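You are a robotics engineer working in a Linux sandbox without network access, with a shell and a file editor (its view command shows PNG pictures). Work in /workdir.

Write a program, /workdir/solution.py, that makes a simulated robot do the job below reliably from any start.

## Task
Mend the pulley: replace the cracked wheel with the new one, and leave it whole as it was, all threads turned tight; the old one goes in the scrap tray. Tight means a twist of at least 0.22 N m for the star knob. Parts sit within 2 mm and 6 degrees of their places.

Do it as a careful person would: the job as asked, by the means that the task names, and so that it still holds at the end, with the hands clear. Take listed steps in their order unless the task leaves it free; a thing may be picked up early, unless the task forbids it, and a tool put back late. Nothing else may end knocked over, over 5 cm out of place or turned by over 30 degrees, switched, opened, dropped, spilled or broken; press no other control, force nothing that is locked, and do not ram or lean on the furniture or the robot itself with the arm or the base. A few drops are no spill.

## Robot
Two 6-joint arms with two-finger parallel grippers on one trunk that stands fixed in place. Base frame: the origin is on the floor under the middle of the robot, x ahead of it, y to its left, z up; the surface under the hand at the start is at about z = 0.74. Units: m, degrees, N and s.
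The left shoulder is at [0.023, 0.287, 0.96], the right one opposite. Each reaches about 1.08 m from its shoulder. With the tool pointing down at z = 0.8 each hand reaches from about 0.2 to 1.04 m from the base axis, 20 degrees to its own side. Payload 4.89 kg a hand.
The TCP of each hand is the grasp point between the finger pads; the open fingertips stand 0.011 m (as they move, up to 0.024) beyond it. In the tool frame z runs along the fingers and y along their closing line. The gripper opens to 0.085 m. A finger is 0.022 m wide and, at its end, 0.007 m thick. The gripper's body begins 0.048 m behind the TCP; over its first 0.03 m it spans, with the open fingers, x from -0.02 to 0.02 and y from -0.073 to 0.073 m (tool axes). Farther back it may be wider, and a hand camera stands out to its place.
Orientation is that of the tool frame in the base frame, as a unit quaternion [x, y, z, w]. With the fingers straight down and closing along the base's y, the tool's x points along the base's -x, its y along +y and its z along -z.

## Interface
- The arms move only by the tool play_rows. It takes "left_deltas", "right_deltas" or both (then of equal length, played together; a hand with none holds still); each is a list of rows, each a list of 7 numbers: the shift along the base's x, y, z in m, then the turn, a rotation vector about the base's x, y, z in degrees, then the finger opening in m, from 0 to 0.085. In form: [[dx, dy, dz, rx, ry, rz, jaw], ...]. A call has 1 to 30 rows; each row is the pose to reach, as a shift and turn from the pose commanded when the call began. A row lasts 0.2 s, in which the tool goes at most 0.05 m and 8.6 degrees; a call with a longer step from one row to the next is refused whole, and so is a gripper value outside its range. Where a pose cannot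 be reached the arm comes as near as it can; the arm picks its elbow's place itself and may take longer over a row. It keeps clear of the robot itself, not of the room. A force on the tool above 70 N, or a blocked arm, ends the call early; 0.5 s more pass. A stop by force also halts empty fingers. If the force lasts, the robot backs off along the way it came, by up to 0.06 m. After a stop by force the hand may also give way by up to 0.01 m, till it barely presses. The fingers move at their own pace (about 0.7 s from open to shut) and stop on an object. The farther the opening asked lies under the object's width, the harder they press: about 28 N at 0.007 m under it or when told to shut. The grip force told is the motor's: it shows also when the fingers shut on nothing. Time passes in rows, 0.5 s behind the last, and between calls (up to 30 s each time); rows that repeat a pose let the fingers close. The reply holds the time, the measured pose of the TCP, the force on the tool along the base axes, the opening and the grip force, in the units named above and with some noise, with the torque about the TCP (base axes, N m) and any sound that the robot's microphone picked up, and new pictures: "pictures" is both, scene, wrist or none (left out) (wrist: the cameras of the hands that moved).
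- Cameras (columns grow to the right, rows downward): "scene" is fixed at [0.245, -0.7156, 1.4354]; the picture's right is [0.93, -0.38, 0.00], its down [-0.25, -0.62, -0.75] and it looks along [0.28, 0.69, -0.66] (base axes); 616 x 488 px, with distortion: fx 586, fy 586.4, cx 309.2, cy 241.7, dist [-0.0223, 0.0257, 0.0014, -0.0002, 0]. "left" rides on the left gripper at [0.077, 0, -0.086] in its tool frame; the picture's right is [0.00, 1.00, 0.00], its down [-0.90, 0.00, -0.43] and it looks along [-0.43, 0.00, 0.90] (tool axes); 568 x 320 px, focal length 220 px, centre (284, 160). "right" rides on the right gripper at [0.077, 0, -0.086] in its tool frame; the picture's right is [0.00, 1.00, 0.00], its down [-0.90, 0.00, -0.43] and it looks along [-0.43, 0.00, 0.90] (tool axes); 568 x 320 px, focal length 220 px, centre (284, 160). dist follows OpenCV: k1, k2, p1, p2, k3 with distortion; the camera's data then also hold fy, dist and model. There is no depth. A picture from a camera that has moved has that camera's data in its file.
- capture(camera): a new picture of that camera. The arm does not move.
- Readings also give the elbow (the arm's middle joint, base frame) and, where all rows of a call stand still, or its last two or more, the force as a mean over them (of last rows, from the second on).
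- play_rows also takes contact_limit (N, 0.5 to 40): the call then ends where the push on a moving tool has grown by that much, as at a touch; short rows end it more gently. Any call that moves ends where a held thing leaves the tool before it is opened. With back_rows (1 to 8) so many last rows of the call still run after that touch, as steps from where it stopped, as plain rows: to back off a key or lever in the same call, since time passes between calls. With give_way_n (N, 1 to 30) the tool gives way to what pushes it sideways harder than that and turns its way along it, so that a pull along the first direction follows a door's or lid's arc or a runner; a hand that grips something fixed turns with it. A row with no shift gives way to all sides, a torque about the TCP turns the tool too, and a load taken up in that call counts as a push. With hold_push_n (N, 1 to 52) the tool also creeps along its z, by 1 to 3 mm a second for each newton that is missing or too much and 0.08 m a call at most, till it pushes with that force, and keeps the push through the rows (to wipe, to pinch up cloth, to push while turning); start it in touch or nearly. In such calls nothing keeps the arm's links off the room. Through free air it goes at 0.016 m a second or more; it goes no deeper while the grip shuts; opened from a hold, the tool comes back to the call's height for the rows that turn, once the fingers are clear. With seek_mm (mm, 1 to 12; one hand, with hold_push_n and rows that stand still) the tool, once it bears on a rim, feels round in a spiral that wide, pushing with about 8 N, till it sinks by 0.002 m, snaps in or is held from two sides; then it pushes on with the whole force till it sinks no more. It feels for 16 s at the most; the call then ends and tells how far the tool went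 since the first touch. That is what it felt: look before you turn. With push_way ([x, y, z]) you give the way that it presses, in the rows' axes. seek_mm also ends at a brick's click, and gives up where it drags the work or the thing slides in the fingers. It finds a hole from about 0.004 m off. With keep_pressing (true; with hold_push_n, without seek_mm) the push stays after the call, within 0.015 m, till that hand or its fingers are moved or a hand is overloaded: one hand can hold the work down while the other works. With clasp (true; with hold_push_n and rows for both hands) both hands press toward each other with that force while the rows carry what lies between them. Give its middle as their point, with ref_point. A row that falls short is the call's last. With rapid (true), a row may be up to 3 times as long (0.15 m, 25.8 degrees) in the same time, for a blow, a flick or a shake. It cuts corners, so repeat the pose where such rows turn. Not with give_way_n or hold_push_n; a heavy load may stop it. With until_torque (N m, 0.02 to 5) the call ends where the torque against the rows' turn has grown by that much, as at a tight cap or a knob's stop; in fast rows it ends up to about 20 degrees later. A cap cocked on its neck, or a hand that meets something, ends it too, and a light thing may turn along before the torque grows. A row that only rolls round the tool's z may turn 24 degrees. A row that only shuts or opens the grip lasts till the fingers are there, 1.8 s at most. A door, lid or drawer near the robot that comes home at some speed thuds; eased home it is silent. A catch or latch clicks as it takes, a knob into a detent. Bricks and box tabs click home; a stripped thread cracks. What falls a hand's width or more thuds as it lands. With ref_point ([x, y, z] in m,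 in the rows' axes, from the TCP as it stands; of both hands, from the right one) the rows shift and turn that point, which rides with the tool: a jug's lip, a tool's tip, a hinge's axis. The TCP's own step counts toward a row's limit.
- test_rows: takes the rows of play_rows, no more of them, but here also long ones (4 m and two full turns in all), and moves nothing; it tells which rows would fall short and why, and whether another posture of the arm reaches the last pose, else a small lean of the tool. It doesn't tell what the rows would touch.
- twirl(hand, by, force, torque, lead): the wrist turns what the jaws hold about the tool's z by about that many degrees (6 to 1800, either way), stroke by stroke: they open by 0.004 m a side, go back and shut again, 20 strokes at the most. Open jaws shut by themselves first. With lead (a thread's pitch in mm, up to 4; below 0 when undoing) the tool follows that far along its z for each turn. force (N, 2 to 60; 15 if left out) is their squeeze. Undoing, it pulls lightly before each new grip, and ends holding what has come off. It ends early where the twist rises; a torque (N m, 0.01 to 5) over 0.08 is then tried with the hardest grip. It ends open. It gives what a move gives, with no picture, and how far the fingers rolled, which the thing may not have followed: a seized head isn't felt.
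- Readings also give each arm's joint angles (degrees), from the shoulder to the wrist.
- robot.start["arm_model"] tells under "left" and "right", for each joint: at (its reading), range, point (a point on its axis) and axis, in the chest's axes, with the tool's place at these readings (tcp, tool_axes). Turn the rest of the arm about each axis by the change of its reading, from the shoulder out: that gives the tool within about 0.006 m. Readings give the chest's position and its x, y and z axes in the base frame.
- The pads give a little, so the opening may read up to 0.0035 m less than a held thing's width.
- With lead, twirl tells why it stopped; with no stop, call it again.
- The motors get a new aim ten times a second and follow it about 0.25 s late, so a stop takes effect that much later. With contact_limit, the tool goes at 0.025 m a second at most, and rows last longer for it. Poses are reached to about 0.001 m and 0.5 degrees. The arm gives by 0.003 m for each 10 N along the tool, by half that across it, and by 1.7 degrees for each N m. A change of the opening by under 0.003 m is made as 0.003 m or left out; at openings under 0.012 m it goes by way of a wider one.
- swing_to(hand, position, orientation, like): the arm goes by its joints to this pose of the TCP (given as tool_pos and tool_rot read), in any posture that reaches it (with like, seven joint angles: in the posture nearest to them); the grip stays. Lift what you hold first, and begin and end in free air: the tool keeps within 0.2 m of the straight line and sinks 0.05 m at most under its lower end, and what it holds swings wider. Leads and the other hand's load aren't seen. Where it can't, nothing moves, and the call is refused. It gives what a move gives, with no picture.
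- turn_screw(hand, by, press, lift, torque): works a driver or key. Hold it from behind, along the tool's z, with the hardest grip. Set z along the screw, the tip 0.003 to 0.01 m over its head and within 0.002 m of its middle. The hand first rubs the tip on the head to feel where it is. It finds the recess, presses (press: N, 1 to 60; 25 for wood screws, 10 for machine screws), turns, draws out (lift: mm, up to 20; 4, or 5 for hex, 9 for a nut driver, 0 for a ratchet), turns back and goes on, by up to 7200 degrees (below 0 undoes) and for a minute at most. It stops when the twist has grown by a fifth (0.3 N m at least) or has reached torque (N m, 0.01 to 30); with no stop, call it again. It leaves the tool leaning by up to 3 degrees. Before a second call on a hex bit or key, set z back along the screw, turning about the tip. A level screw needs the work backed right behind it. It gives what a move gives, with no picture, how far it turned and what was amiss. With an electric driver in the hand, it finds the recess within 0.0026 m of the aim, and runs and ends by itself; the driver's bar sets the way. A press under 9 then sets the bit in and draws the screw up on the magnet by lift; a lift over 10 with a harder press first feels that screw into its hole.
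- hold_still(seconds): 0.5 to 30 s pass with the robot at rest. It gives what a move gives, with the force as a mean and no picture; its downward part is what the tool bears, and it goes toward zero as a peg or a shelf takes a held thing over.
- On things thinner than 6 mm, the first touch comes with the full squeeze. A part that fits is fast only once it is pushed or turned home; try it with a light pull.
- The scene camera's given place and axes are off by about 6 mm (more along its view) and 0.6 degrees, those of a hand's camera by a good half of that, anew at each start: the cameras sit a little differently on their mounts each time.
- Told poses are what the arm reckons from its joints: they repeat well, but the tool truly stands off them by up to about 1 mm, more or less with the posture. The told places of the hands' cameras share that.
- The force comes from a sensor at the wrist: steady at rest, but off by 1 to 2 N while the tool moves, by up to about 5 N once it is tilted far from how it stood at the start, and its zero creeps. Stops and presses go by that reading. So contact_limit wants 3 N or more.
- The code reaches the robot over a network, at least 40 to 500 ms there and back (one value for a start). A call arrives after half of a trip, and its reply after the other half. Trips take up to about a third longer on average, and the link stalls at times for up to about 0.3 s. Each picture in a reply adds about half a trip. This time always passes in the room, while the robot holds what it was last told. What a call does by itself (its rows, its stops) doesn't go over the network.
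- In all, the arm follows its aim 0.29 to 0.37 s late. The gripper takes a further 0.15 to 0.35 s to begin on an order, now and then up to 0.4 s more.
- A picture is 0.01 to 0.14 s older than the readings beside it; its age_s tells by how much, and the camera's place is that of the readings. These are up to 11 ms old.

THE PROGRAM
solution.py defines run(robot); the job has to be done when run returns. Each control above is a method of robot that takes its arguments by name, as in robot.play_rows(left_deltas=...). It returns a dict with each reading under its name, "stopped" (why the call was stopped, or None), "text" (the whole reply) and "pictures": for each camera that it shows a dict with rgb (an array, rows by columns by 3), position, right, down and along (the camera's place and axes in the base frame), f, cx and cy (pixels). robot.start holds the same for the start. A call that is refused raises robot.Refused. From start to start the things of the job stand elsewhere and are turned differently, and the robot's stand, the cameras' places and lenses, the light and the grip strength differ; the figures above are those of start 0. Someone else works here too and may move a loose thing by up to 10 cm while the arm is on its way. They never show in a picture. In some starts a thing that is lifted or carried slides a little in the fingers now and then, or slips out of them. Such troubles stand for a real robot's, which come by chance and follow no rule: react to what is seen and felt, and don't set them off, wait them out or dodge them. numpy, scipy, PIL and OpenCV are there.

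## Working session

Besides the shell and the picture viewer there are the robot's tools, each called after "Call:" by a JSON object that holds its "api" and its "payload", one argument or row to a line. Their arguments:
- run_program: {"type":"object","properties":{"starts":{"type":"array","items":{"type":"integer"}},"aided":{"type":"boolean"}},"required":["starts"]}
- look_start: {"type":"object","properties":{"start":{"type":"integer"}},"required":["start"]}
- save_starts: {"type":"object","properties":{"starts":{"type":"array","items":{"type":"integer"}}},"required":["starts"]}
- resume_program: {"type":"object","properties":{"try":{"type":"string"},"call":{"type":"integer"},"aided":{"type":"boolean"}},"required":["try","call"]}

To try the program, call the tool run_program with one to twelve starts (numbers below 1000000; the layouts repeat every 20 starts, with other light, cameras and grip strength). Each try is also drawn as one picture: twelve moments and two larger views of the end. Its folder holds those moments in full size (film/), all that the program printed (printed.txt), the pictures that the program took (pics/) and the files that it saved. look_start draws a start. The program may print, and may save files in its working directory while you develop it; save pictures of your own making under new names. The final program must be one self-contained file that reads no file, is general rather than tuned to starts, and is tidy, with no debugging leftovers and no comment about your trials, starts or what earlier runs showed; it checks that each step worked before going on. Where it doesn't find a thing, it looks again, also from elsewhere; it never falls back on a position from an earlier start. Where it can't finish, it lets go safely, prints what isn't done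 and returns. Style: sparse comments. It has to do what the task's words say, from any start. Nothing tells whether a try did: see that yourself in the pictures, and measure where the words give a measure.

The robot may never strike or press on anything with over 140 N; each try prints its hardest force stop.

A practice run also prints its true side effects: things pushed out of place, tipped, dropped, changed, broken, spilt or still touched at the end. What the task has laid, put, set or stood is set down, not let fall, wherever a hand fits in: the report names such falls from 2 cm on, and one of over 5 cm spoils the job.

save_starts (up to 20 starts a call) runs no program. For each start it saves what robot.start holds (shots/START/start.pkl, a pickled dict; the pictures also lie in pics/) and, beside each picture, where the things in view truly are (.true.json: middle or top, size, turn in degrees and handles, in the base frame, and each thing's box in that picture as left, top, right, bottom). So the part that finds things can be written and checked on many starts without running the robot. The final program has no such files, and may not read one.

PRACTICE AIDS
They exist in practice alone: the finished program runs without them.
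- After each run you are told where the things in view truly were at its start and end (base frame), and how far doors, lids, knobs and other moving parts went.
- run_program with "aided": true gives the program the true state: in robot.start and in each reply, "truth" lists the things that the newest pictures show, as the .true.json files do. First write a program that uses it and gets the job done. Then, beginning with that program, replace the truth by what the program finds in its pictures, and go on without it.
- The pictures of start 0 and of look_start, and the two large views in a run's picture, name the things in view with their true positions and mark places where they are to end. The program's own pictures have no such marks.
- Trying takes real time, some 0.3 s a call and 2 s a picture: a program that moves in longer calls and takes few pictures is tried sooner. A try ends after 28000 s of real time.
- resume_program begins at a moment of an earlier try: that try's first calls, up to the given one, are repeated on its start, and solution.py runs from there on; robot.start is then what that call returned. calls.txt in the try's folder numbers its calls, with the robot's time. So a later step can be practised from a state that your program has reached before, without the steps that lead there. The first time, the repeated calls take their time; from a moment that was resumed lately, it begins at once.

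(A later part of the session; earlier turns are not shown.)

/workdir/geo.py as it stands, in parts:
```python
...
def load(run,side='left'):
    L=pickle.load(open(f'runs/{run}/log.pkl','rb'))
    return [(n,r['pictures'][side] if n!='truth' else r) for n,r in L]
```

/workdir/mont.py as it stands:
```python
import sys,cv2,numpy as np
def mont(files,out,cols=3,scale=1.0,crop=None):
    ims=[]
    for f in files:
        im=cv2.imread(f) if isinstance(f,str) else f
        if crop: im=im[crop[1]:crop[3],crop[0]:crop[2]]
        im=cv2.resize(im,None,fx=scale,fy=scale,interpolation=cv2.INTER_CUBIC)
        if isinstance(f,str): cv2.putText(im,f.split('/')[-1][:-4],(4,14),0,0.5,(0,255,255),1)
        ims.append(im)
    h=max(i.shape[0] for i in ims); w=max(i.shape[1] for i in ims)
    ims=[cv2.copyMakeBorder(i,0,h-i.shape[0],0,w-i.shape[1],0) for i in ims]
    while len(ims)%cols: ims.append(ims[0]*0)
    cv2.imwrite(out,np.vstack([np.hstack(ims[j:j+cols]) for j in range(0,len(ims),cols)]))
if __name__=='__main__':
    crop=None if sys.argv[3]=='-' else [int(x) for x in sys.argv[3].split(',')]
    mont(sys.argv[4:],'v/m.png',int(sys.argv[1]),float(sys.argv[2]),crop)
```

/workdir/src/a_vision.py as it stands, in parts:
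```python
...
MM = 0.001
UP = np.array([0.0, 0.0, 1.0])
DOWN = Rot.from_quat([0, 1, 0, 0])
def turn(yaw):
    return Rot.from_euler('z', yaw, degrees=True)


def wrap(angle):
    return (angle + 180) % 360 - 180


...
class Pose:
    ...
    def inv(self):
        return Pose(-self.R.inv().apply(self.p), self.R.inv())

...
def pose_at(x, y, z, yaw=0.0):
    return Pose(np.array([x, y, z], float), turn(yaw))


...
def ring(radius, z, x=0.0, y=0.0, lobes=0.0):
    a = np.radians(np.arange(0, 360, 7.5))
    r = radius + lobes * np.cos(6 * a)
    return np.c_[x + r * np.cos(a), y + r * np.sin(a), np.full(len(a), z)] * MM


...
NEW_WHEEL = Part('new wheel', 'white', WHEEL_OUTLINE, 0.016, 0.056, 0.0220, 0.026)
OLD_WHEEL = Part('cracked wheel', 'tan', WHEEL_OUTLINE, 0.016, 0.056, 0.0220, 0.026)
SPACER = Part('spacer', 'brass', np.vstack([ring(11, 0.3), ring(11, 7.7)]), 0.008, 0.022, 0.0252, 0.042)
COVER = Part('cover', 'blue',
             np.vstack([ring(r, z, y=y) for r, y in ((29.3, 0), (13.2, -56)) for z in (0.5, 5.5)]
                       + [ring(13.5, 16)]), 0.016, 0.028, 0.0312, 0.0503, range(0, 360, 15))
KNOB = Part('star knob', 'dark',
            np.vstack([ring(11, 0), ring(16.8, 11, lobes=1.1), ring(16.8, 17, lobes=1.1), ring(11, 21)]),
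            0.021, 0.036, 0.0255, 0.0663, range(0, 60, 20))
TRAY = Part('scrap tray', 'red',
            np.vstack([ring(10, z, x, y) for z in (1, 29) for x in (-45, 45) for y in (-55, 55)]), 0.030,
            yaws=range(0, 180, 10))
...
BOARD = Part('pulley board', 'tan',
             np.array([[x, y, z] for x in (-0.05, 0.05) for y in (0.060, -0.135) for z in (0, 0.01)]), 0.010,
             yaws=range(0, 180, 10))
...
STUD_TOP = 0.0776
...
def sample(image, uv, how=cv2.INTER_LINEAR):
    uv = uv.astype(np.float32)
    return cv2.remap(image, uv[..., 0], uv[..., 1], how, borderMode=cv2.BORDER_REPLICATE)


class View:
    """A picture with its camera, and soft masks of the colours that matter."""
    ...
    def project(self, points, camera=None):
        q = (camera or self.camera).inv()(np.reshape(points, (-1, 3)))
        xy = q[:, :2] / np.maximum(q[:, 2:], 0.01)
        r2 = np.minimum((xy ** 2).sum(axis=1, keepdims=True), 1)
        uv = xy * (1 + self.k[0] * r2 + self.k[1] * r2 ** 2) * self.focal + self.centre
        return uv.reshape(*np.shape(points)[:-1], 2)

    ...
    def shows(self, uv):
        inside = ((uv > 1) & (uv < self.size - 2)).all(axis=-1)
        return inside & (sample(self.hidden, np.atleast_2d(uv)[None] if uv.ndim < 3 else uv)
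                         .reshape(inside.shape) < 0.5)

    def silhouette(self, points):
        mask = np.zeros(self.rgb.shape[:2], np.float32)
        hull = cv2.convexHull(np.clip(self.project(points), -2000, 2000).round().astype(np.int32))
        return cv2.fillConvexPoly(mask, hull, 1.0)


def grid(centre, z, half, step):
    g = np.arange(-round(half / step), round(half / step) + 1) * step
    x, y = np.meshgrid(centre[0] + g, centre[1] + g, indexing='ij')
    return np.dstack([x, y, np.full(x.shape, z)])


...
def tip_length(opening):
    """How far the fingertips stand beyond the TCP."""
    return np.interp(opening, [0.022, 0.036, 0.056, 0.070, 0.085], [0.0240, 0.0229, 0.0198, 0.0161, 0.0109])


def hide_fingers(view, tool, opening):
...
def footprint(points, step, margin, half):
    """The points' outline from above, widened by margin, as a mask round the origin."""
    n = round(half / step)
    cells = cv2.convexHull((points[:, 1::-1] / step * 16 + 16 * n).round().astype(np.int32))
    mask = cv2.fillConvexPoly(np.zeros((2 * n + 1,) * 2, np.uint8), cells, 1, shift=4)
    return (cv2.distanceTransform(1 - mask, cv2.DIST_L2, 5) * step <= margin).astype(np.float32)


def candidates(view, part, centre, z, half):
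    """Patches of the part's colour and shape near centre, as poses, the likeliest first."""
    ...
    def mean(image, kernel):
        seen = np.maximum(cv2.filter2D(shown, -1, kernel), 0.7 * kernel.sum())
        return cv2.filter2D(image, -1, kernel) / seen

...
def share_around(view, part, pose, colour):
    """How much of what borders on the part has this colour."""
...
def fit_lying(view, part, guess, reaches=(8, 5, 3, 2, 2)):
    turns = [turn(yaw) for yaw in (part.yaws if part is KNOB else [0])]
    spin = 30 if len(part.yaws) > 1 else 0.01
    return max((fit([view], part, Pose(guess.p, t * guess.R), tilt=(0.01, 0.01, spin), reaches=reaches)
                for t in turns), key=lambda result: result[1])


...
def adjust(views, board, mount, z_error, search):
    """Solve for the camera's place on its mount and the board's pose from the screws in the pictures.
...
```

```bash
cd /workdir && python3 -c "
import json,glob,pickle,numpy as np
for i in range(20):
    T={}
    for f in glob.glob(f'shots/{i}/pics/*.true.json'):
        for t in json.load(open(f))['things']: T[t['name']]=t
    s=pickle.load(open(f'shots/{i}/start.pkl','rb'))
    a=np.array(T['star knob']['centre'][:2])
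    r=lambda n: np.round((np.array(T[n]['centre'][:2])-a)*1000).astype(int).tolist() if n in T else None
    tr=np.array(T['scrap tray']['centre'][:2]) if 'scrap tray' in T else np.zeros(2)
    print(i,a,'new',r('new wheel'),'tray',r('scrap tray'),T.get('scrap tray',{}).get('yaw'),'reach',np.hypot(*(tr-[.06,.42])).round(2),'leaf',r('leaflet'),T['leaflet']['yaw'],'L',np.round(s['left_tool_pos'],2),'R',np.round(s['right_tool_pos'],2))
print(s['arm_model']['left'])
"; ls runs/005_start0/pics | wc -l; grep -c capture runs/005_start0/calls.txt; ls runs/005_start0/pics | tr '\n' ' '
```

```text
0 [0.636 0.01 ] new [-121, 147] tray [-80, -302] -69.0 reach 0.87 leaf [201, 31] -92.0 L [0.54 0.15 1.01] R [ 0.64 -0.32  1.08]
1 [0.636 0.01 ] new [107, 220] tray [-31, -292] -104.0 reach 0.89 leaf [244, -132] -97.0 L [0.56 0.27 1.02] R [ 0.63 -0.28  1.07]
50
50
078_left.json 078_left.png 099_left.json 099_left.png 102_left.json 102_left.png 104_left.json 104_left.png 106_left.json 106_left.png 109_left.json 109_left.png 113_left.json 113_left.png 116_left.json 116_left.png 118_left.json 118_left.png 120_left.json 120_left.png 122_left.json 122_left.png 125_left.json 125_left.png 127_left.json 127_left.png 130_left.json 130_left.png 133_left.json 133_left.png 135_left.json 135_left.png 137_left.json 137_left.png 139_left.json 139_left.png 141_left.json 141_left.png 145_left.json 145_left.png 147_left.json 147_left.png 149_left.json 149_left.png 151_left.json 151_left.png 153_left.json 153_left.png 155_left.json 155_left.png Traceback (most recent call last):
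  File "<string>", line 11, in <module>
    print(i,a,'new',r('new wheel'),'tray',r('scrap tray'),T.get('scrap tray',{}).get('yaw'),'reach',np.hypot(*(tr-[.06,.42])).round(2),'leaf',r('leaflet'),T['leaflet']['yaw'],'L',np.round(s['left_tool_pos'],2),'R',np.round(s['right_tool_pos'],2))
                                                                                                                                                           ~^^^^^^^^^^^
KeyError: 'leaflet'
```

```bash
cd /workdir && python3 -c "
import json,glob,pickle,numpy as np
for i in range(20):
    T={}
    for f in glob.glob(f'shots/{i}/pics/*.true.json'):
        for t in json.load(open(f))['things']: T[t['name']]=t
    s=pickle.load(open(f'shots/{i}/start.pkl','rb'))
    a=np.array(T['star knob']['centre'][:2])
    r=lambda n: np.round((np.array(T[n]['centre'][:2])-a)*1000).astype(int).tolist() if n in T else None
    tr=np.array(T['scrap tray']['centre'][:2]) if 'scrap tray' in T else np.zeros(2)
    print(i,a,'new',r('new wheel'),'tray',r('scrap tray'),T.get('scrap tray',{}).get('yaw'),'reach',np.hypot(*(tr-[.06,.42])).round(2),'leaf',r('leaflet'),T.get('leaflet',{}).get('yaw'),'L',np.round(s['left_tool_pos'],2),'R',np.round(s['right_tool_pos'],2))
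print(s['arm_model']['left'])
"
```

```text
0 [0.636 0.01 ] new [-121, 147] tray [-80, -302] -69.0 reach 0.87 leaf [201, 31] -92.0 L [0.54 0.15 1.01] R [ 0.64 -0.32  1.08]
1 [0.636 0.01 ] new [107, 220] tray [-31, -292] -104.0 reach 0.89 leaf [244, -132] -97.0 L [0.56 0.27 1.02] R [ 0.63 -0.28  1.07]
2 [ 0.736 -0.04 ] new [1, 208] tray None None reach 0.42 leaf None None L [0.67 0.25 1.03] R [ 0.51 -0.23  1.11]
3 [0.786 0.11 ] new [-37, 259] tray [-32, -228] -97.0 reach 0.88 leaf None None L [0.66 0.33 1.03] R [ 0.62 -0.14  1.03]
4 [0.636 0.06 ] new [-66, 184] tray [-84, -292] -64.0 reach 0.82 leaf None None L [0.49 0.27 1.1 ] R [ 0.54 -0.25  1.07]
5 [0.786 0.06 ] new [58, 114] tray [94, -279] -110.0 reach 1.04 leaf None None L [0.68 0.26 1.03] R [ 0.65 -0.33  1.03]
6 [0.786 0.16 ] new [-149, 197] tray [4, -279] -74.0 reach 0.91 leaf None None L [0.59 0.32 1.02] R [ 0.53 -0.18  1.07]
7 [0.686 0.06 ] new [-72, 134] tray [-65, -225] -92.0 reach 0.81 leaf None None L [0.52 0.3  1.06] R [ 0.68 -0.31  1.05]
8 [0.786 0.06 ] new [-4, 155] tray [22, -308] -112.0 reach 1.0 leaf None None L [0.51 0.23 1.08] R [ 0.58 -0.26  1.09]
9 [0.636 0.06 ] new [80, -30] tray [-109, -283] -76.0 reach 0.79 leaf None None L [0.53 0.19 1.09] R [ 0.55 -0.23  1.04]
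10 [0.736 0.01 ] new [1, 153] tray [-21, -320] -113.0 reach 0.98 leaf None None L [0.66 0.3  1.07] R [ 0.64 -0.32  1.09]
11 [0.736 0.11 ] new [-3, 256] tray [1, -283] -82.0 reach 0.9 leaf None None L [0.56 0.31 1.11] R [ 0.64 -0.24  1.11]
12 [0.636 0.11 ] new [85, -17] tray [69, -241] -55.0 reach 0.85 leaf None None L [0.55 0.26 1.12] R [ 0.6  -0.25  1.05]
13 [0.736 0.01 ] new [-5, 167] tray [-42, -285] -112.0 reach 0.94 leaf None None L [0.59 0.3  1.01] R [ 0.65 -0.33  1.05]
14 [0.786 0.11 ] new [-108, 228] tray [-54, -306] -67.0 reach 0.91 leaf None None L [0.67 0.42 1.1 ] R [ 0.52 -0.2   1.09]
15 [0.786 0.16 ] new [47, 109] tray [-41, -248] -103.0 reach 0.85 leaf None None L [0.58 0.32 1.06] R [ 0.54 -0.16  1.04]
16 [0.736 0.11 ] new [59, 235] tray [-33, -267] -107.0 reach 0.86 leaf None None L [0.6  0.32 1.09] R [ 0.61 -0.17  1.11]
17 [0.686 0.06 ] new [-14, 128] tray [19, -286] -69.0 reach 0.91 leaf None None L [0.63 0.35 1.11] R [ 0.54 -0.24  1.05]
18 [ 0.786 -0.04 ] new [18, 145] tray [-117, -259] -92.0 reach 0.94 leaf None None L [0.63 0.25 1.05] R [ 0.61 -0.25  1.04]
19 [ 0.636 -0.04 ] new [-73, 245] tray [-72, -288] -108.0 reach 0.9 leaf None None L [0.61 0.26 1.06] R [ 0.58 -0.24  1.12]
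{'at': [2.7, 9.65, 0.0, 92.37, 102.02, 89.94, 2.66], 'range': [[-170.0, 170.0], [-95.0, 112.0], [0.0, 0.0], [2.0, 164.0], [-66.0, 273.0], [-170.0, 170.0], [-175.0, 175.0]], 'point': [[0.06, 0.42, 0.0], [0.0535, 0.2822, 0.0], [0.0535, 0.2822, 0.0], [0.1309, 0.4096, 0.419], [0.5138, 0.3916, 0.3373], [0.5078, 0.2647, 0.3373], [0.6077, 0.2599, 0.2373]], 'axis': [[0.0, 0.0, -1.0], [0.0472, 0.9989, 0.0], [0.0, 0.0, 0.0], [0.0472, 0.9989, 0.0], [-0.0472, -0.9989, 0.0], [0.9989, -0.0472, -0.0001], [0.0002, 0.0011, 1.0]], 'slides': [False, False, False, False, False, False, False], 'tcp': [0.6077, 0.2597, 0.0953], 'tool_axes': [[-1.0, 0.0007, 0.0002], [0.0007, 1.0, -0.0011], [-0.0002, -0.0011, -1.0]]}
```

```bash
cd /workdir && python3 -c "
import pickle,cv2
from mont import mont
ims=[]
for i in range(20):
    s=pickle.load(open(f'shots/{i}/start.pkl','rb'))
    im=s['pictures']['left']['rgb'][:,:,::-1].copy(); cv2.putText(im,str(i),(5,30),0,1,(0,255,255),2); ims.append(im)
mont(ims,'v/m.png',4,0.8)
"
```

```text
(no output)
```

View /workdir/v/m.png

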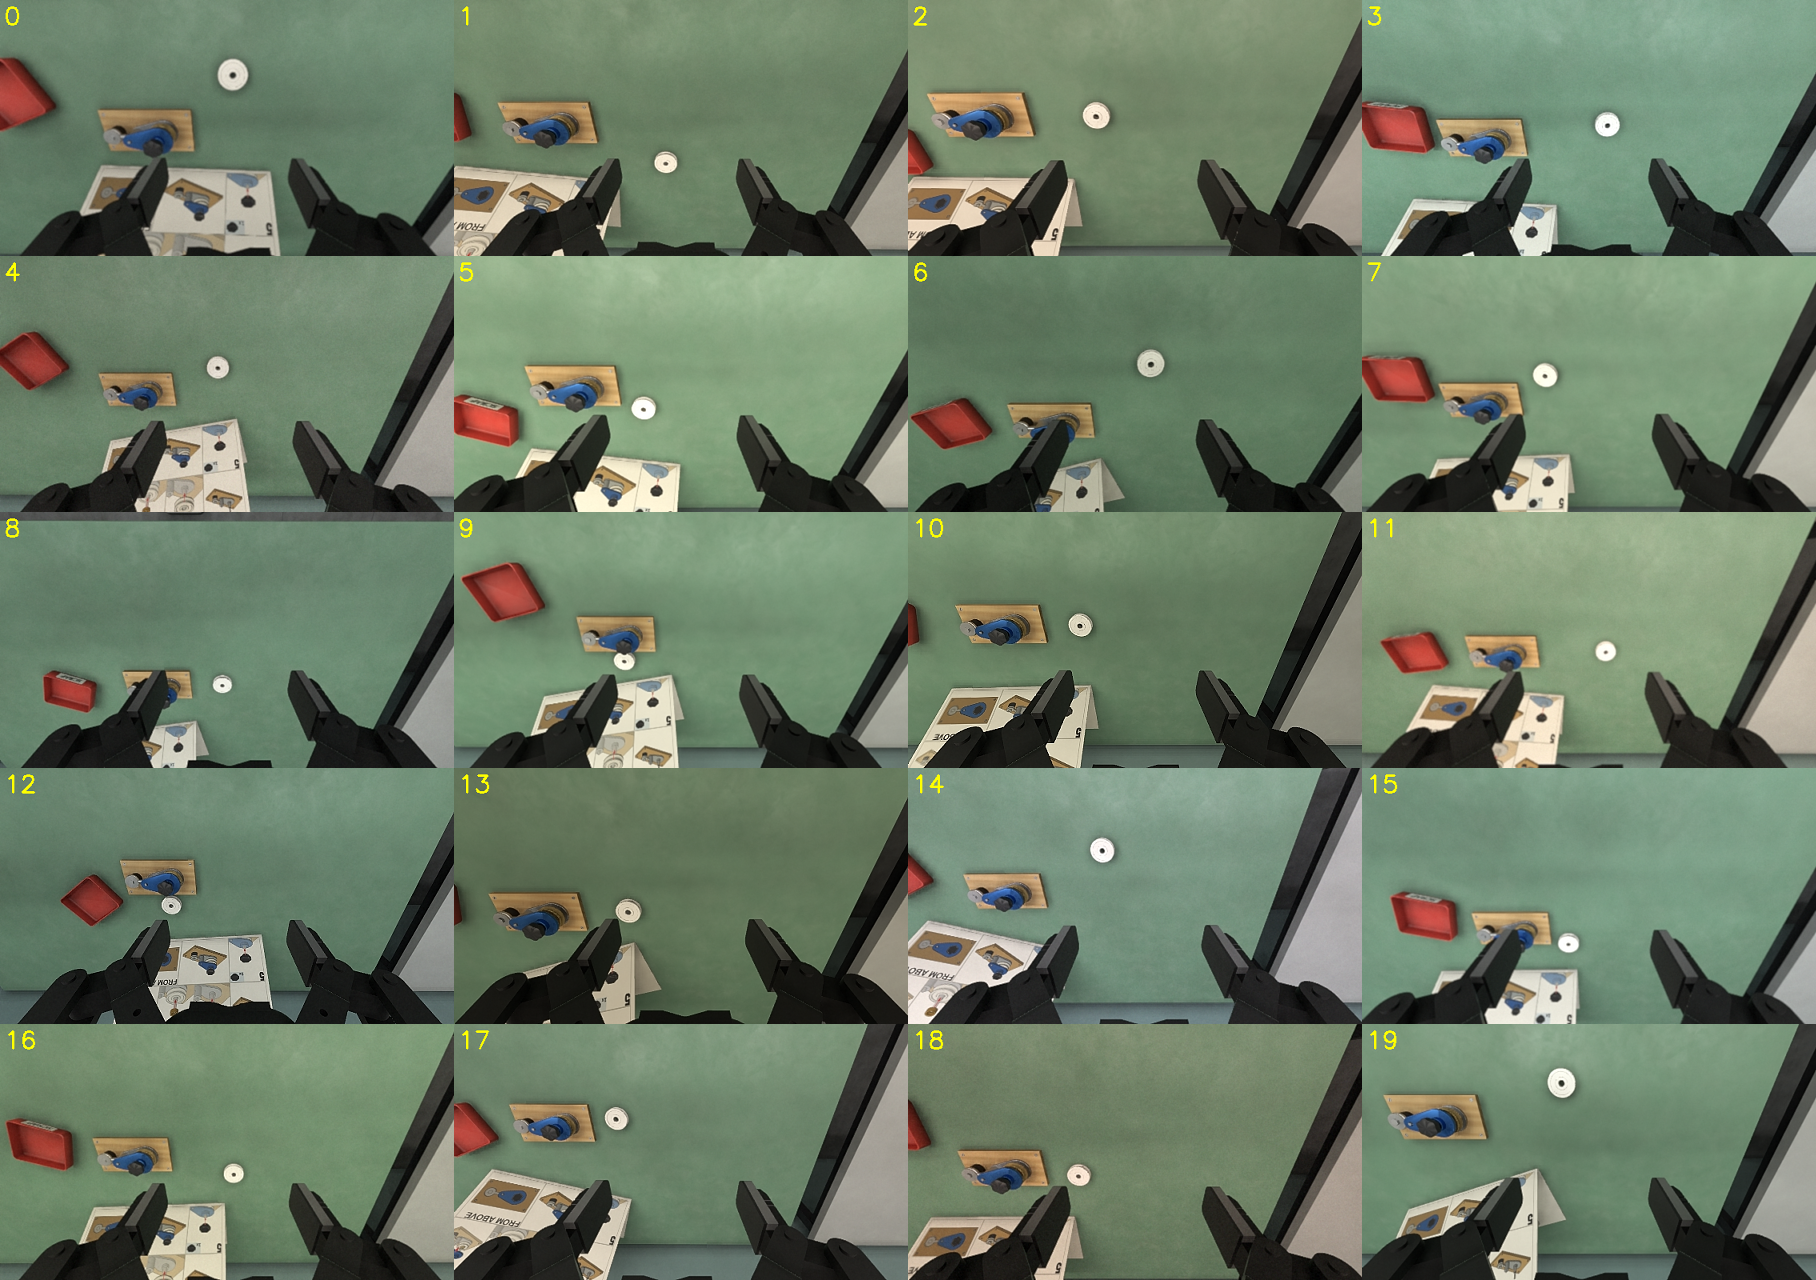

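```bash
cd /workdir && cat > src/b_robot.py <<'EOF'


# --------------------------------------------------------------------- hands

OPEN = 0.085
REACH = 0.90


class Setback(Exception):
    """A step went wrong in a way that another go may mend."""


class GiveUp(Exception):
    pass


class Hand:
    """One arm with its tool pointing down; at yaw 0 the fingers close along y and the camera is on the near side."""

    def __init__(self, robot, side):
        self.robot, self.side = robot, side
        self.sign = 1 if side == 'left' else -1
        start = robot.start
        self.shoulder = (np.array(start['chest position'])
                         + np.array(start['arm_model'][side]['point'][0]) @ np.array(start['chest axes']))
        self.mount = np.zeros(6)
        self.part = self.held = None
        self.read(start)
        self.aim_where_it_is()
        self.jaw = min(self.opening, OPEN)

    def read(self, reply):
        self.tool = Pose(np.array(reply[self.side + '_tool_pos']), Rot.from_quat(reply[self.side + '_tool_rot']))
        self.opening = reply[self.side + '_opening']
        self.joints = reply[self.side + '_joint angles']
        self.stopped = reply.get('stopped') or ''

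    def aim_where_it_is(self):
        self.aim = self.tool
        by_joints = self.sign * (self.joints[6] - self.joints[0])
        self.yaw = by_joints + wrap(Pose(self.tool.p, self.tool.R * DOWN.inv()).yaw - by_joints)

    def reaches(self, p):
        return 0.25 < np.linalg.norm((p - self.shoulder)[:2]) < REACH

    def play(self, rows, **options):
        rows = [[*map(float, row), float(self.jaw)] for row in rows]
        self.read(self.robot.play_rows(**{self.side + '_deltas': rows}, **options))

    def move(self, p=None, yaw=None, jaw=None, step=0.045, spin=8.0, **options):
        """Go straight to the pose; gives False where something stopped the hand."""
        p = self.aim.p if p is None else np.array(p, float)
        yaw = self.yaw if yaw is None else yaw
        self.jaw = self.jaw if jaw is None else min(jaw, OPEN)
        count = int(max(1, np.ceil(np.linalg.norm(p - self.aim.p) / step), np.ceil(abs(yaw - self.yaw) / spin)))
        way = [(self.aim.p + (p - self.aim.p) * t, self.yaw + (yaw - self.yaw) * t)
               for t in np.arange(1, count + 1) / count]
        for first in range(0, count, 20):
            leg = way[first:first + 20]
            rows = [[*(at - self.aim.p), *(turn(to) * DOWN * self.aim.R.inv()).as_rotvec(degrees=True)]
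                    for at, to in leg + leg[-1:]]
            self.play(rows, **options)
            self.aim, self.yaw = Pose(leg[-1][0], turn(leg[-1][1]) * DOWN), leg[-1][1]
            if self.stopped or np.linalg.norm(self.tool.p - self.aim.p) > 0.0012:
                self.aim_where_it_is()
            if self.stopped:
                return False
        return True

    def go(self, p=None, yaw=None, jaw=None, step=0.045):
        """Move through free air, and check that the hand got there with what it holds."""
        p = self.aim.p if p is None else np.array(p, float)
        for _ in range(3):
            free = self.move(p, yaw, jaw, step)
            self.check_grip()
            if not free:
                raise Setback(f'the {self.side} hand was stopped: {self.stopped}')
            if np.linalg.norm(self.tool.p - p) < 0.0012:
                return
        if np.linalg.norm(self.tool.p - p) > 0.004:
            raise Setback(f'the {self.side} hand fell short of its goal')

    def at_height(self, z):
        return np.r_[self.aim.p[:2], z]

    def lower(self, z, force=5):
        """Go down gently to z; gives whether the hand touched something on the way."""
        touched = not self.move(self.at_height(z), step=0.005, contact_limit=force)
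        self.check_grip()
        return touched

    def seek(self):
        self.play([[0] * 6] * 3, hold_push_n=6, seek_mm=3)
        self.aim_where_it_is()
        self.check_grip()

    def twirl(self, by, **options):
        self.read(self.robot.twirl(hand=self.side, by=by, force=15, **options))
        self.aim_where_it_is()
        self.jaw = min(self.opening, OPEN)

    def grip(self, part, pose):
        self.move(jaw=0)
        if abs(self.opening - part.width) > 0.004:
            self.move(jaw=part.width + 0.02)
            raise Setback(f'the fingers missed the {part.name}')
        self.part, self.held = part, self.tool.inv() * pose
        self.held.p[1] = 0

    def check_grip(self):
        if self.part and self.opening < self.part.width - 0.008:
            part, self.part = self.part, None
            raise Setback(f'the {part.name} slipped out of the fingers')

    def release(self):
        part, self.part = self.part, None
        self.move(jaw=part.width + 0.014)

    @property
    def load(self):
        return self.tool * self.held

    def view(self, picture):
        view = View(picture, self.mount)
        hide_fingers(view, self.tool, self.opening)
        return view

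    def look(self):
        return self.view(self.robot.capture(camera=self.side)['pictures'][self.side])
EOF
cat > src/c_job.py <<'EOF'


# ----------------------------------------------------------------------- job

TABLE_Z = 0.74
WORK_AREA = np.array([0.68, 0.03])
ATTEMPTS = 6
CLEAR = 0.097
PITCH = 1.25
TIGHT = 0.30
BARE_AXLE = {OLD_WHEEL: 0.026, NEW_WHEEL: 0.026, SPACER: 0.042, COVER: 0.050, KNOB: 0.0663}


class Job:
    def __init__(self, robot):
        self.robot = robot
        self.left, self.right = Hand(robot, 'left'), Hand(robot, 'right')
        self.hand = self.left
        self.table = TABLE_Z
        self.board = None
        self.last_seen = {}
        self.todo = ['undo the star knob', 'take off the cover and the spacer',
                     'put the cracked wheel in the scrap tray', 'fit the new wheel', 'fit the spacer',
                     'fit the cover', 'screw the star knob tight']

    # -- getting about

    def travel(self, p, yaw, jaw=None):
        """Go there over the pulley, and sideways only at the nearer x, away from the leaflet behind it."""
        hand = self.hand
        below = hand.part.grip_z if hand.part else 0.024
        z = max(hand.aim.p[2], p[2], self.table + CLEAR + below)
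        x = min(hand.aim.p[0], p[0])
        if z > hand.aim.p[2] + 0.003:
            hand.go(hand.at_height(z), step=0.01)
        if x < hand.aim.p[0] - 0.03:
            hand.go((x, hand.aim.p[1], z))
        if x < p[0] - 0.03:
            hand.go((x, p[1], z), yaw, jaw)
        hand.go((p[0], p[1], z), yaw, jaw)
        if z > p[2] + 0.001:
            hand.go(p)

    def stand_aside(self, hand):
        working, self.hand = self.hand, hand
        self.travel(np.array([0.36, 0.60 * hand.sign, self.table + 0.33]), 0)
        self.hand = working

    def use(self, hand):
        if hand is not self.hand:
            self.stand_aside(self.hand)
            self.hand = hand

    def views_from_afar(self):
        for x, y in ((0.62, 0.05), (0.70, -0.10), (0.70, 0.28), (0.48, 0.25), (0.48, -0.15), (0.82, 0.1)):
            p = np.array([x, y, self.table + 0.32])
            if self.hand.reaches(p):
                self.travel(p, 0, OPEN)
                yield self.hand.look()

    # -- the pulley

    def board_in(self, view):
        best, best_score = None, 0.25
        for guess in candidates(view, BOARD, WORK_AREA, self.table, 0.45):
            pose, quality = fit_lying(view, BOARD, guess)
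            if quality < 0.45 or share_around(view, BOARD, pose, 'table') < 0.7:
                continue
            for way in (pose, pose * pose_at(0, -0.075, 0, 180)):
                cover = view.silhouette((way * pose_at(0, 0, COVER.seat_z))(COVER.outline)) * (1 - view.hidden)
                score = (cover * view.mask['blue']).sum() / max(cover.sum(), 1)
                if score > best_score:
                    best, best_score = way, score
        return best

    def survey_screws(self):
        """Pictures of the board from several sides, for the place of the camera on its mount."""
        hand, views = self.hand, []
        for x, y, z, yaw in ((-0.02, -0.04, 0.19, 0), (0.01, -0.04, 0.14, 0), (0.0, -0.02, 0.16, 60),
                             (0.0, -0.08, 0.15, 90), (0.0, -0.05, 0.16, -60), (0.0, 0.02, 0.15, -90)):
            p = self.board((x, y, z))
            if hand.reaches(p):
                self.travel(p, self.board.yaw + yaw, OPEN)
                views.append(hand.look())
        return views

    def find_pulley(self):
        hand = self.hand
        for view in self.views_from_afar():
            self.board = self.board_in(view)
            if self.board is None:
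                continue
            views = self.survey_screws()
            for count, search in ((1, 0.018), (2, 0.010), (4, 0.008), (6, 0.005), (6, 0.002)):
                self.board, hand.mount, agreed = adjust(views[:count], self.board, hand.mount, 0.001, search)
            print('screws', agreed, self.board.p, self.board.yaw, hand.mount)
            if agreed >= 10:
                self.table += self.feel_stack() - (KNOB.seat_z + KNOB.height)
                self.board.p[2] = self.table
                for search in (0.008, 0.002):
                    self.board, hand.mount, agreed = adjust(views, self.board, hand.mount, 0.00005, search)
                print('screws', agreed, self.board.p, self.board.yaw, hand.mount)
                return
            hand.mount = np.zeros(6)
        raise GiveUp('the pulley was not found')

    def feel_stack(self):
        """The height of what is on the axle, felt with a finger on either side of it."""
        hand, tip = self.hand, tip_length(0.016)
        self.travel(self.board((0, 0, CLEAR + tip + 0.003)), self.board.yaw + 90, 0.016)
        hand.lower(self.table + 0.020 + tip, force=4)
        height = hand.tool.p[2] - tip - self.table
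        hand.go(hand.at_height(self.table + CLEAR + tip + 0.003), step=0.015)
        print('stack', round(height * 1000, 1))
        return height

    def yaw_at_axle(self, part):
        return self.board.yaw + (90 if part in (OLD_WHEEL, NEW_WHEEL) else 0)

    def reach_for_axle(self, part, foot):
        hand = self.hand
        self.travel(self.board((0, 0, CLEAR + 0.027)), self.yaw_at_axle(part), part.width + 0.018)
        if hand.lower(self.table + foot + part.grip_z):
            raise Setback(f'the fingers met something beside the {part.name}')

    def lift_off(self):
        hand = self.hand
        if not hand.move(hand.at_height(self.table + CLEAR + hand.part.grip_z), step=0.005, contact_limit=12):
            hand.check_grip()
            hand.release()
            raise Setback('the part stuck on the axle')
        hand.check_grip()

    def take_off(self, part, top):
        hand = self.hand
        foot = top - part.height
        self.reach_for_axle(part, foot)
        if part is KNOB:
            for _ in range(8):
                hand.twirl(-1800, lead=-PITCH)
                if 'come off' in hand.stopped:
                    break
            else:
                raise Setback('the star knob did not come off')
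            foot = hand.tool.p[2] - part.grip_z - self.table
        hand.grip(part, self.board * pose_at(0, 0, foot))
        self.lift_off()

    def put_on(self):
        hand, part = self.hand, self.hand.part
        yaw = hand.yaw + wrap(self.board.yaw - hand.load.yaw) if part is COVER else self.yaw_at_axle(part)
        offset = (turn(yaw) * DOWN).apply(hand.held.p)
        self.travel(self.board((0, 0, STUD_TOP + 0.008)) - offset, yaw)
        rest = self.table + (STUD_TOP - 0.0036 if part is KNOB else part.seat_z) - offset[2]
        for _ in range(4):
            hand.lower(rest - 0.003)
            print('   above seat', round((hand.tool.p[2] - rest) * 1000, 1), hand.stopped[-50:])
            if hand.tool.p[2] < rest + 0.002:
                break
            hand.seek()
            print('   seek', round((hand.tool.p[2] - rest) * 1000, 1), hand.stopped[-90:])
            if hand.tool.p[2] < rest + 0.002:
                break
        else:
            self.lift_off()
            self.lay_down()
            raise Setback(f'the {part.name} did not go down on the axle')
        if part is not KNOB:
            hand.release()

    def screw_tight(self):
        hand = self.hand
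        hand.part = None
        for _ in range(6):
            hand.twirl(1800, lead=PITCH, torque=0.4)
            print('   twirl', hand.stopped[-70:], hand.tool.p, hand.yaw)
            if 'torque' in hand.stopped:
                return
        raise Setback('the star knob did not get tight')

    def knob_is_tight(self):
        hand = self.hand
        self.reach_for_axle(KNOB, KNOB.seat_z)
        hand.grip(KNOB, self.board * pose_at(0, 0, KNOB.seat_z))
        hand.move(yaw=hand.yaw - 30, spin=1.5, until_torque=TIGHT)
        tight = 'torque' in hand.stopped
        print('   tight', hand.stopped, hand.yaw)
        hand.release()
        return tight

    # -- loose things

    def sightings(self, view, part, centre, half, least):
        found = []
        for guess in candidates(view, part, centre, self.table, half):
            pose, quality = fit_lying(view, part, guess)
            around = share_around(view, part, pose, 'table')
            print('   see', part.name, pose.p.round(4), round(pose.yaw), round(quality, 2), round(around, 2))
            if quality >= least and around > 0.55:
                found.append((quality + around, pose))
        return [pose for _, pose in sorted(found, key=lambda entry: -entry[0])]

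    def look_closely(self, part, hint):
        height = 0.19 if part is TRAY else 0.13
        p = np.r_[hint.p[0] - 0.01, hint.p[1], self.table + height]
        if not self.hand.reaches(p):
            return None
        self.travel(p, 0, OPEN)
        self.view = self.hand.look()
        found = self.sightings(self.view, part, hint.p, 0.13, 0.4 if part is TRAY else 0.6)
        return found[0] if found else None

    def find(self, part):
        pose = self.look_closely(part, self.last_seen[part]) if part in self.last_seen else None
        views = self.views_from_afar()
        while pose is None:
            view = next(views, None)
            if view is None:
                raise GiveUp(f'the {part.name} was not found')
            for hint in self.sightings(view, part, WORK_AREA, 0.42, 0.35 if part is TRAY else 0.5):
                pose = hint if part is TRAY else self.look_closely(part, hint)
                if pose:
                    break
        self.last_seen[part] = pose
        return pose

    def grip_yaw(self, view, part, pose):
        if part is COVER:
            return wrap(2 * pose.yaw) / 2
        half = part.width / 2
        fingers = np.array([[x, side * (half + y), 0] for x in np.linspace(-0.014, 0.014, 7)
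                            for y in np.linspace(0.008, 0.024, 5) for side in (-1, 1)])

        def crowding(yaw):
            uv = view.project(pose.p + turn(yaw).apply(fingers))[None]
            return 1 - sample(view.mask['table'] + view.mask[part.colour], uv).clip(0, 1).mean() + abs(yaw) / 2000

        return min(range(-90, 91, 15), key=crowding)

    def pick_up(self, part):
        hand = self.hand
        pose = self.find(part)
        yaw = self.grip_yaw(self.view, part, pose)
        self.travel(pose.p + UP * (part.grip_z + 0.035), yaw, part.width + 0.02)
        pose, quality = fit_lying(hand.look(), part, pose)
        print('   near', part.name, pose.p.round(4), round(pose.yaw, 1), round(quality, 2), 'yaw', yaw)
        if quality < 0.6:
            raise Setback(f'the {part.name} is no longer where it was')
        self.last_seen[part] = pose
        hand.go(np.r_[pose.p[:2], hand.aim.p[2]])
        if hand.lower(pose.p[2] + part.grip_z):
            raise Setback(f'the fingers met something beside the {part.name}')
        hand.grip(part, pose)

    def free_place(self, view, part, wish):
        """The clear patch of table nearest to wish, in front of the pulley."""
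        step = 0.004
        places = grid(wish, self.table, 0.28, step)
        uv = view.project(places)
        clear = (sample(view.mask['table'], uv) > 0.5) & view.shows(uv)
        room = np.r_[part.outline, ring(part.width / 2 / MM + 16, 0)]
        shape = footprint(turn(self.board.yaw).apply(room), step, 0.012, 0.10)
        fits = cv2.filter2D(1 - clear.astype(np.float32), -1, shape, borderType=cv2.BORDER_REPLICATE) < 2.5
        places = [p for p in places[fits & (places[..., 0] < self.board.p[0] - 0.07)] if self.hand.reaches(p)]
        return min(places, key=lambda p: np.linalg.norm((p - wish)[:2]), default=None)

    def lay_down(self):
        hand, part = self.hand, self.hand.part
        yaw = hand.yaw + wrap(self.board.yaw - hand.load.yaw) if part is COVER else 0
        wish = self.board.p + (-0.115, {KNOB: -0.08, COVER: 0.04, SPACER: 0.11}.get(part, -0.15), 0)
        for back in (0.09, 0.17, 0.25):
            self.travel(np.r_[self.board.p[0] - back, wish[1], self.table + 0.14], yaw)
            place = self.free_place(hand.look(), part, wish)
            if place is not None and self.set_down(place, yaw):
                return
        raise GiveUp(f'there is no room to lay down the {part.name}')

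    def set_down(self, place, yaw):
        hand, part = self.hand, self.hand.part
        p = place - (turn(yaw) * DOWN).apply(hand.held.p)
        self.travel(p + UP * 0.05, yaw)
        hand.lower(p[2] - 0.004)
        print('   set down', part.name, place.round(3), round((hand.tool.p[2] - p[2]) * 1000, 1))
        if hand.tool.p[2] > p[2] + 0.009:
            return False
        self.last_seen[part] = pose_at(*hand.load.p[:2], place[2], hand.load.yaw)
        hand.release()
        return True

    # -- the steps

    def persist(self, step, *arguments):
        for _ in range(ATTEMPTS):
            try:
                return step(*arguments)
            except Setback as setback:
                print(f'Trying again: {setback}')
                if self.hand.part:
                    self.lay_down()
        raise GiveUp('too many tries went wrong')

    def remove(self, part):
        top = self.feel_stack()
        if top > BARE_AXLE[part] + 0.003:
            self.take_off(part, top)
            self.lay_down()

    def scrap_old_wheel(self):
        self.use(self.left)
        tray = self.find(TRAY)
        top = self.feel_stack()
        if top > BARE_AXLE[OLD_WHEEL] + 0.003:
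            self.take_off(OLD_WHEEL, top)
            if not self.left.reaches(tray.p):
                self.lay_down()
        if not self.hand.part:
            if not self.left.reaches(tray.p):
                self.use(self.right)
                views = self.survey_screws()
                for search in (0.018, 0.008, 0.002):
                    _, self.right.mount, agreed = adjust(views, self.board, self.right.mount, 0.00005, search)
                print('screws', agreed, self.right.mount)
            self.pick_up(OLD_WHEEL)
        hand = self.hand
        self.travel(tray.p + (-0.01, 0, 0.19), 0)
        found = self.sightings(hand.look(), TRAY, tray.p, 0.13, 0.35)
        if not found:
            raise Setback('the scrap tray is no longer where it was')
        tray = self.last_seen[TRAY] = found[0]
        if not self.set_down(tray.p + UP * 0.004, wrap(2 * tray.yaw) / 2):
            raise Setback('the cracked wheel met something over the scrap tray')
        self.travel(tray.p + (-0.01, 0, 0.19), 0, OPEN)
        hand.look()

    def fit_part(self, part):
        self.use(self.left)
        seated = part.seat_z + part.height
        for _ in range(ATTEMPTS):
            top = self.feel_stack()
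            if abs(top - seated) < 0.002 and (part is not KNOB or self.knob_is_tight()):
                return
            if top > BARE_AXLE[part] + 0.003:
                self.take_off(part, top)
            else:
                self.pick_up(part)
            self.put_on()
            if part is KNOB:
                self.screw_tight()
        raise GiveUp(f'the {part.name} does not sit where it belongs')

    def work(self):
        self.stand_aside(self.right)
        self.find_pulley()
        for part in (KNOB, COVER, SPACER):
            self.persist(self.remove, part)
        self.persist(self.scrap_old_wheel)
        for part in (NEW_WHEEL, SPACER, COVER, KNOB):
            self.persist(self.fit_part, part)
        self.stand_aside(self.hand)


def run(robot):
    job = Job(robot)
    try:
        job.work()
        print('The pulley is mended and the cracked wheel is in the scrap tray.')
    except (GiveUp, Setback) as reason:
        print(f'Not finished: {reason}')
EOF
cat > src/z_dev.py <<'EOF'


import pickle as _pickle, traceback as _tb
_run = run


class _Recorder:
    def __init__(self, robot):
        self._robot, self.start, self.Refused, self.log = robot, robot.start, robot.Refused, []

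    def __getattr__(self, name):
        def call(**kw):
            reply = getattr(self._robot, name)(**kw)
            self.log.append((name, kw, reply))
            return reply
        return call


def run(robot):
    import builtins
    rec = _Recorder(robot)
    lines, real = [], builtins.print

    def note(*a):
        text = ' '.join(map(str, a))
        lines.append(f'[{len(rec.log)}] {text}')
        if text.startswith(('Try', 'Not', 'The')):
            real(lines[-1][:150])
    globals()['print'] = note
    np.set_printoptions(precision=4, suppress=True)
    try:
        _run(rec)
    except Exception:
        real(_tb.format_exc()[-900:])
        lines.append(_tb.format_exc())
    open('notes.txt', 'w').write('\n'.join(lines) + '\n')
    _pickle.dump((rec.start, rec.log), open('log.pkl', 'wb'))
EOF
cat > build.sh <<'EOF'
cd /workdir
if [ "$1" = final ]; then cat src/a_vision.py src/b_robot.py src/c_job.py > solution.py; else cat src/a_vision.py src/b_robot.py src/c_job.py src/z_dev.py > solution.py; fi
cat src/a_vision.py src/b_robot.py src/c_job.py > sol.py
python3 -c "import sol"
EOF
sh build.sh; python3 -c "
import pickle
s=pickle.load(open('shots/3/start.pkl','rb')); print(s.keys(), s['chest position'], s['chest axes'])"
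```

```text
dict_keys(['stopped', 'text', 'time', 'left_tool_pos', 'left_tool_rot', 'left_contact_force', 'left_wrist_torque', 'left_opening', 'left_grasp_force', 'left_joint angles', 'left_elbow', 'right_tool_pos', 'right_tool_rot', 'right_contact_force', 'right_wrist_torque', 'right_opening', 'right_grasp_force', 'right_joint angles', 'right_elbow', 'chest position', 'chest axes', 'pictures', 'arm_model']) [0.0, 0.0002, 0.9599] [[1.0, -0.0004, 0.0], [0.0004, 1.0, 0.0], [0.0, 0.0, 1.0]]
```

Call:
{"api": "run_program", "payload": {
  "starts": [0],
  "aided": true
}}

```text
start 0: the program ran to its end; ended at 799 s after 222 calls; force stops 0; side effects: none; picture: runs/014_start0/film.png
truly, at the start (base frame, m): new wheel middle [0.515, 0.157, 0.748], turned 61.0 degrees; pulley cover middle [0.636, -0.011, 0.798], turned -90.0 degrees; star knob middle [0.636, 0.01, 0.817], turned -90.0 degrees; cracked wheel middle [0.636, 0.01, 0.774], turned -90.0 degrees; scrap top [0.556, -0.292, 0.744], turned -69.0 degrees; scrap tray middle [0.556, -0.292, 0.755], turned -69.0 degrees; leaflet middle [0.837, 0.041, 0.873], turned -92.0 degrees
truly, at the end (base frame, m): new wheel middle [0.636, 0.01, 0.774], turned 151.0 degrees; pulley cover middle [0.636, -0.01, 0.798], turned -89.0 degrees; star knob middle [0.636, 0.01, 0.817], turned -108.0 degrees; cracked wheel middle [0.557, -0.291, 0.752], turned -159.0 degrees; scrap top [0.556, -0.292, 0.744], turned -69.0 degrees
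[222] The pulley is mended and the cracked wheel is in the scrap tray.
```

```bash
cd /workdir && cat runs/014_start0/notes.txt
```

```text
[25] screws 20 [0.636  0.0098 0.7398] 0.021738310180676984 [-0.0004 -0.0008 -0.001   0.0026 -0.0028 -0.0055]
[30] stack 87.4
[30] screws 20 [0.636  0.0098 0.7401] 0.022116834141409168 [-0.0004 -0.0006 -0.0013  0.0026 -0.0028 -0.0055]
[33] stack 87.3
[47]    set down star knob [ 0.521 -0.07   0.74 ] 1.8
[53] stack 66.4
[64]    set down cover [0.517 0.05  0.74 ] 0.0
[70] stack 49.8
[81]    set down spacer [0.561 0.104 0.74 ] -0.2
[87]    see scrap tray [ 0.5577 -0.2925  0.7401] 19 0.35 1.0
[92]    see scrap tray [ 0.5531 -0.29    0.7401] 21 0.74 1.0
[97] stack 41.8
[105]    see scrap tray [ 0.557  -0.2915  0.7401] 21 0.5 0.79
[108]    set down cracked wheel [ 0.557 -0.291  0.744] -0.2
[117] stack 25.8
[120]    see new wheel [0.5139 0.1561 0.7401] 0 0.85 1.0
[120]    see new wheel [0.6374 0.0112 0.7401] 0 0.6 0.0
[120]    see new wheel [ 0.8462 -0.1944  0.7401] 0 0.26 0.48
[120]    see new wheel [ 0.7556 -0.002   0.7401] 0 0.14 0.34
[120]    see new wheel [0.7747 0.2344 0.7401] 0 0.4 0.53
[124]    see new wheel [0.5138 0.1562 0.7401] 0 0.94 1.0
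[127]    near new wheel [0.5136 0.1566 0.7401] 0.0 0.99 yaw 0
[135]    above seat -0.2 es on the row's line, as far along as the tool got
[140] stack 41.9
[143] stack 41.9
[147]    see spacer [0.5612 0.1043 0.7401] 0 0.74 1.0
[150]    near spacer [0.5614 0.1041 0.7401] 0.0 0.71 yaw 0
[158]    above seat -0.1 es on the row's line, as far along as the tool got
[163] stack 49.7
[166] stack 49.6
[170]    see cover [0.5169 0.049  0.7401] 0 1.0 1.0
[174]    near cover [0.5168 0.0495 0.7401] -0.3 0.88 yaw -0.02179597726505733
[182]    above seat 25.9 es on the row's line, as far along as the tool got
[183]    seek 0.3 ank and bears again, or is held from two sides; the commanded pose is now the measured one
[188] stack 66.4
[191] stack 66.4
[195]    see star knob [ 0.5207 -0.0705  0.7401] 58 0.88 1.0
[198]    near star knob [ 0.5208 -0.0703  0.7401] 59.0 0.69 yaw 0
[206]    above seat -0.2 es on the row's line, as far along as the tool got
[207]    twirl  [0.6357 0.0099 0.8363] -180.0
[208]    twirl  [0.636  0.0099 0.834 ] -179.54071400885502
[209]    twirl the twist at the wrist rose to the torque asked for [0.6365 0.0098 0.8337] -31.686102842964523
[213] stack 87.2
[217]    tight stopped in row 3 (left hand): the torque grew by the amount asked; the commanded pose is now the measured one -1.0315222201087977
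[222] The pulley is mended and the cracked wheel is in the scrap tray.
```

View /workdir/runs/014_start0/film.png

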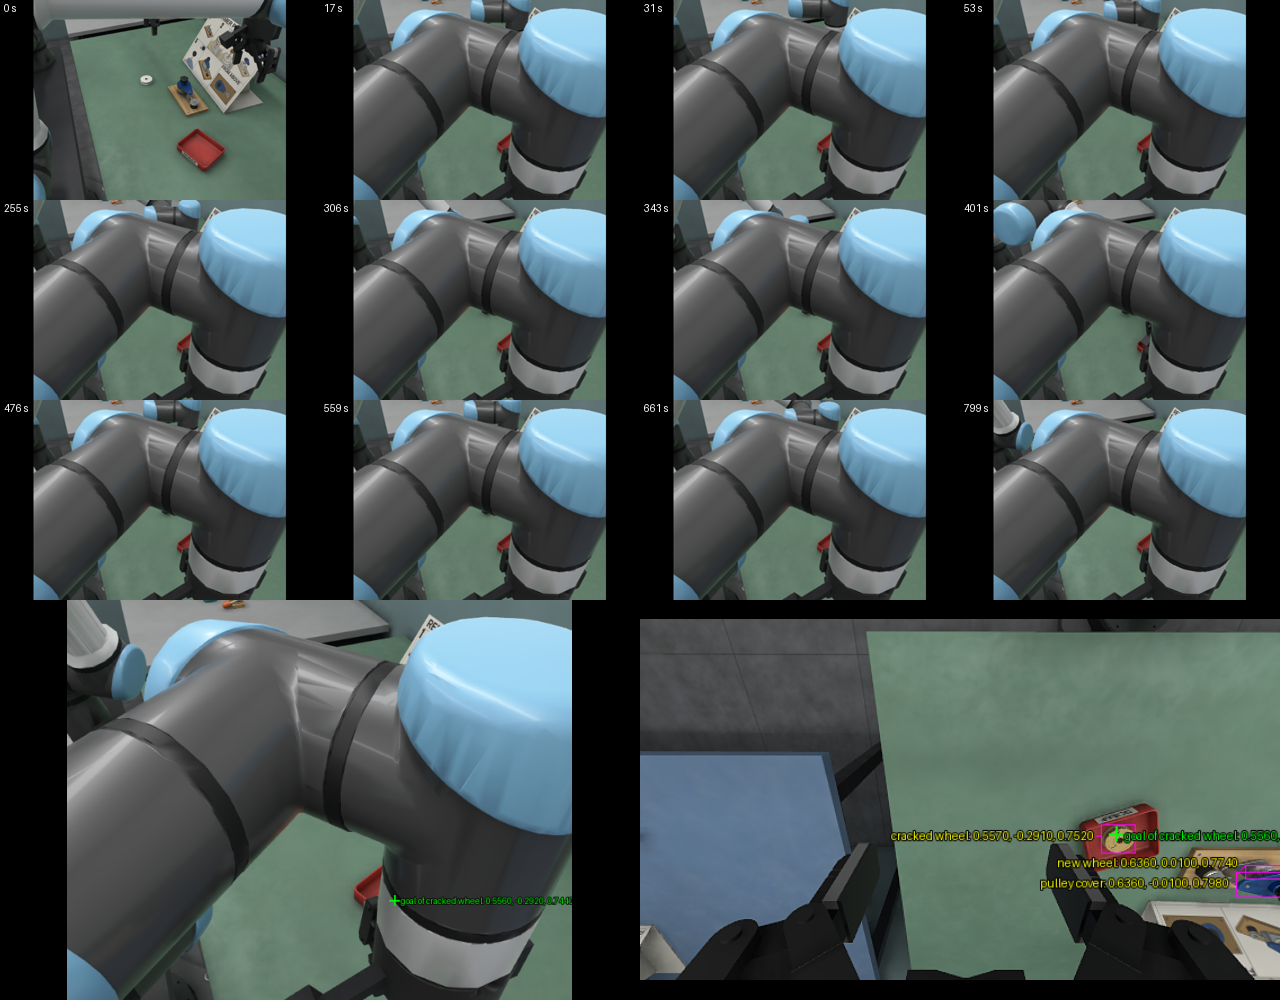

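```bash
cd /workdir && sed -i 's/np.array(\[0.36, 0.60 \* hand.sign, self.table + 0.33\])/np.array([0.55, 0.56 * hand.sign, self.table + 0.50])/' src/c_job.py && python3 - <<'EOF'
import re
s=open('/workdir/src/c_job.py').read()
s=s.replace("hand.go(hand.at_height(z), step=0.01)","hand.go(hand.at_height(z), step=0.015 if hand.aim.p[2] < self.table + CLEAR else 0.045)")
open('/workdir/src/c_job.py','w').write(s)
EOF
sh build.sh
```

```text
(no output)
```

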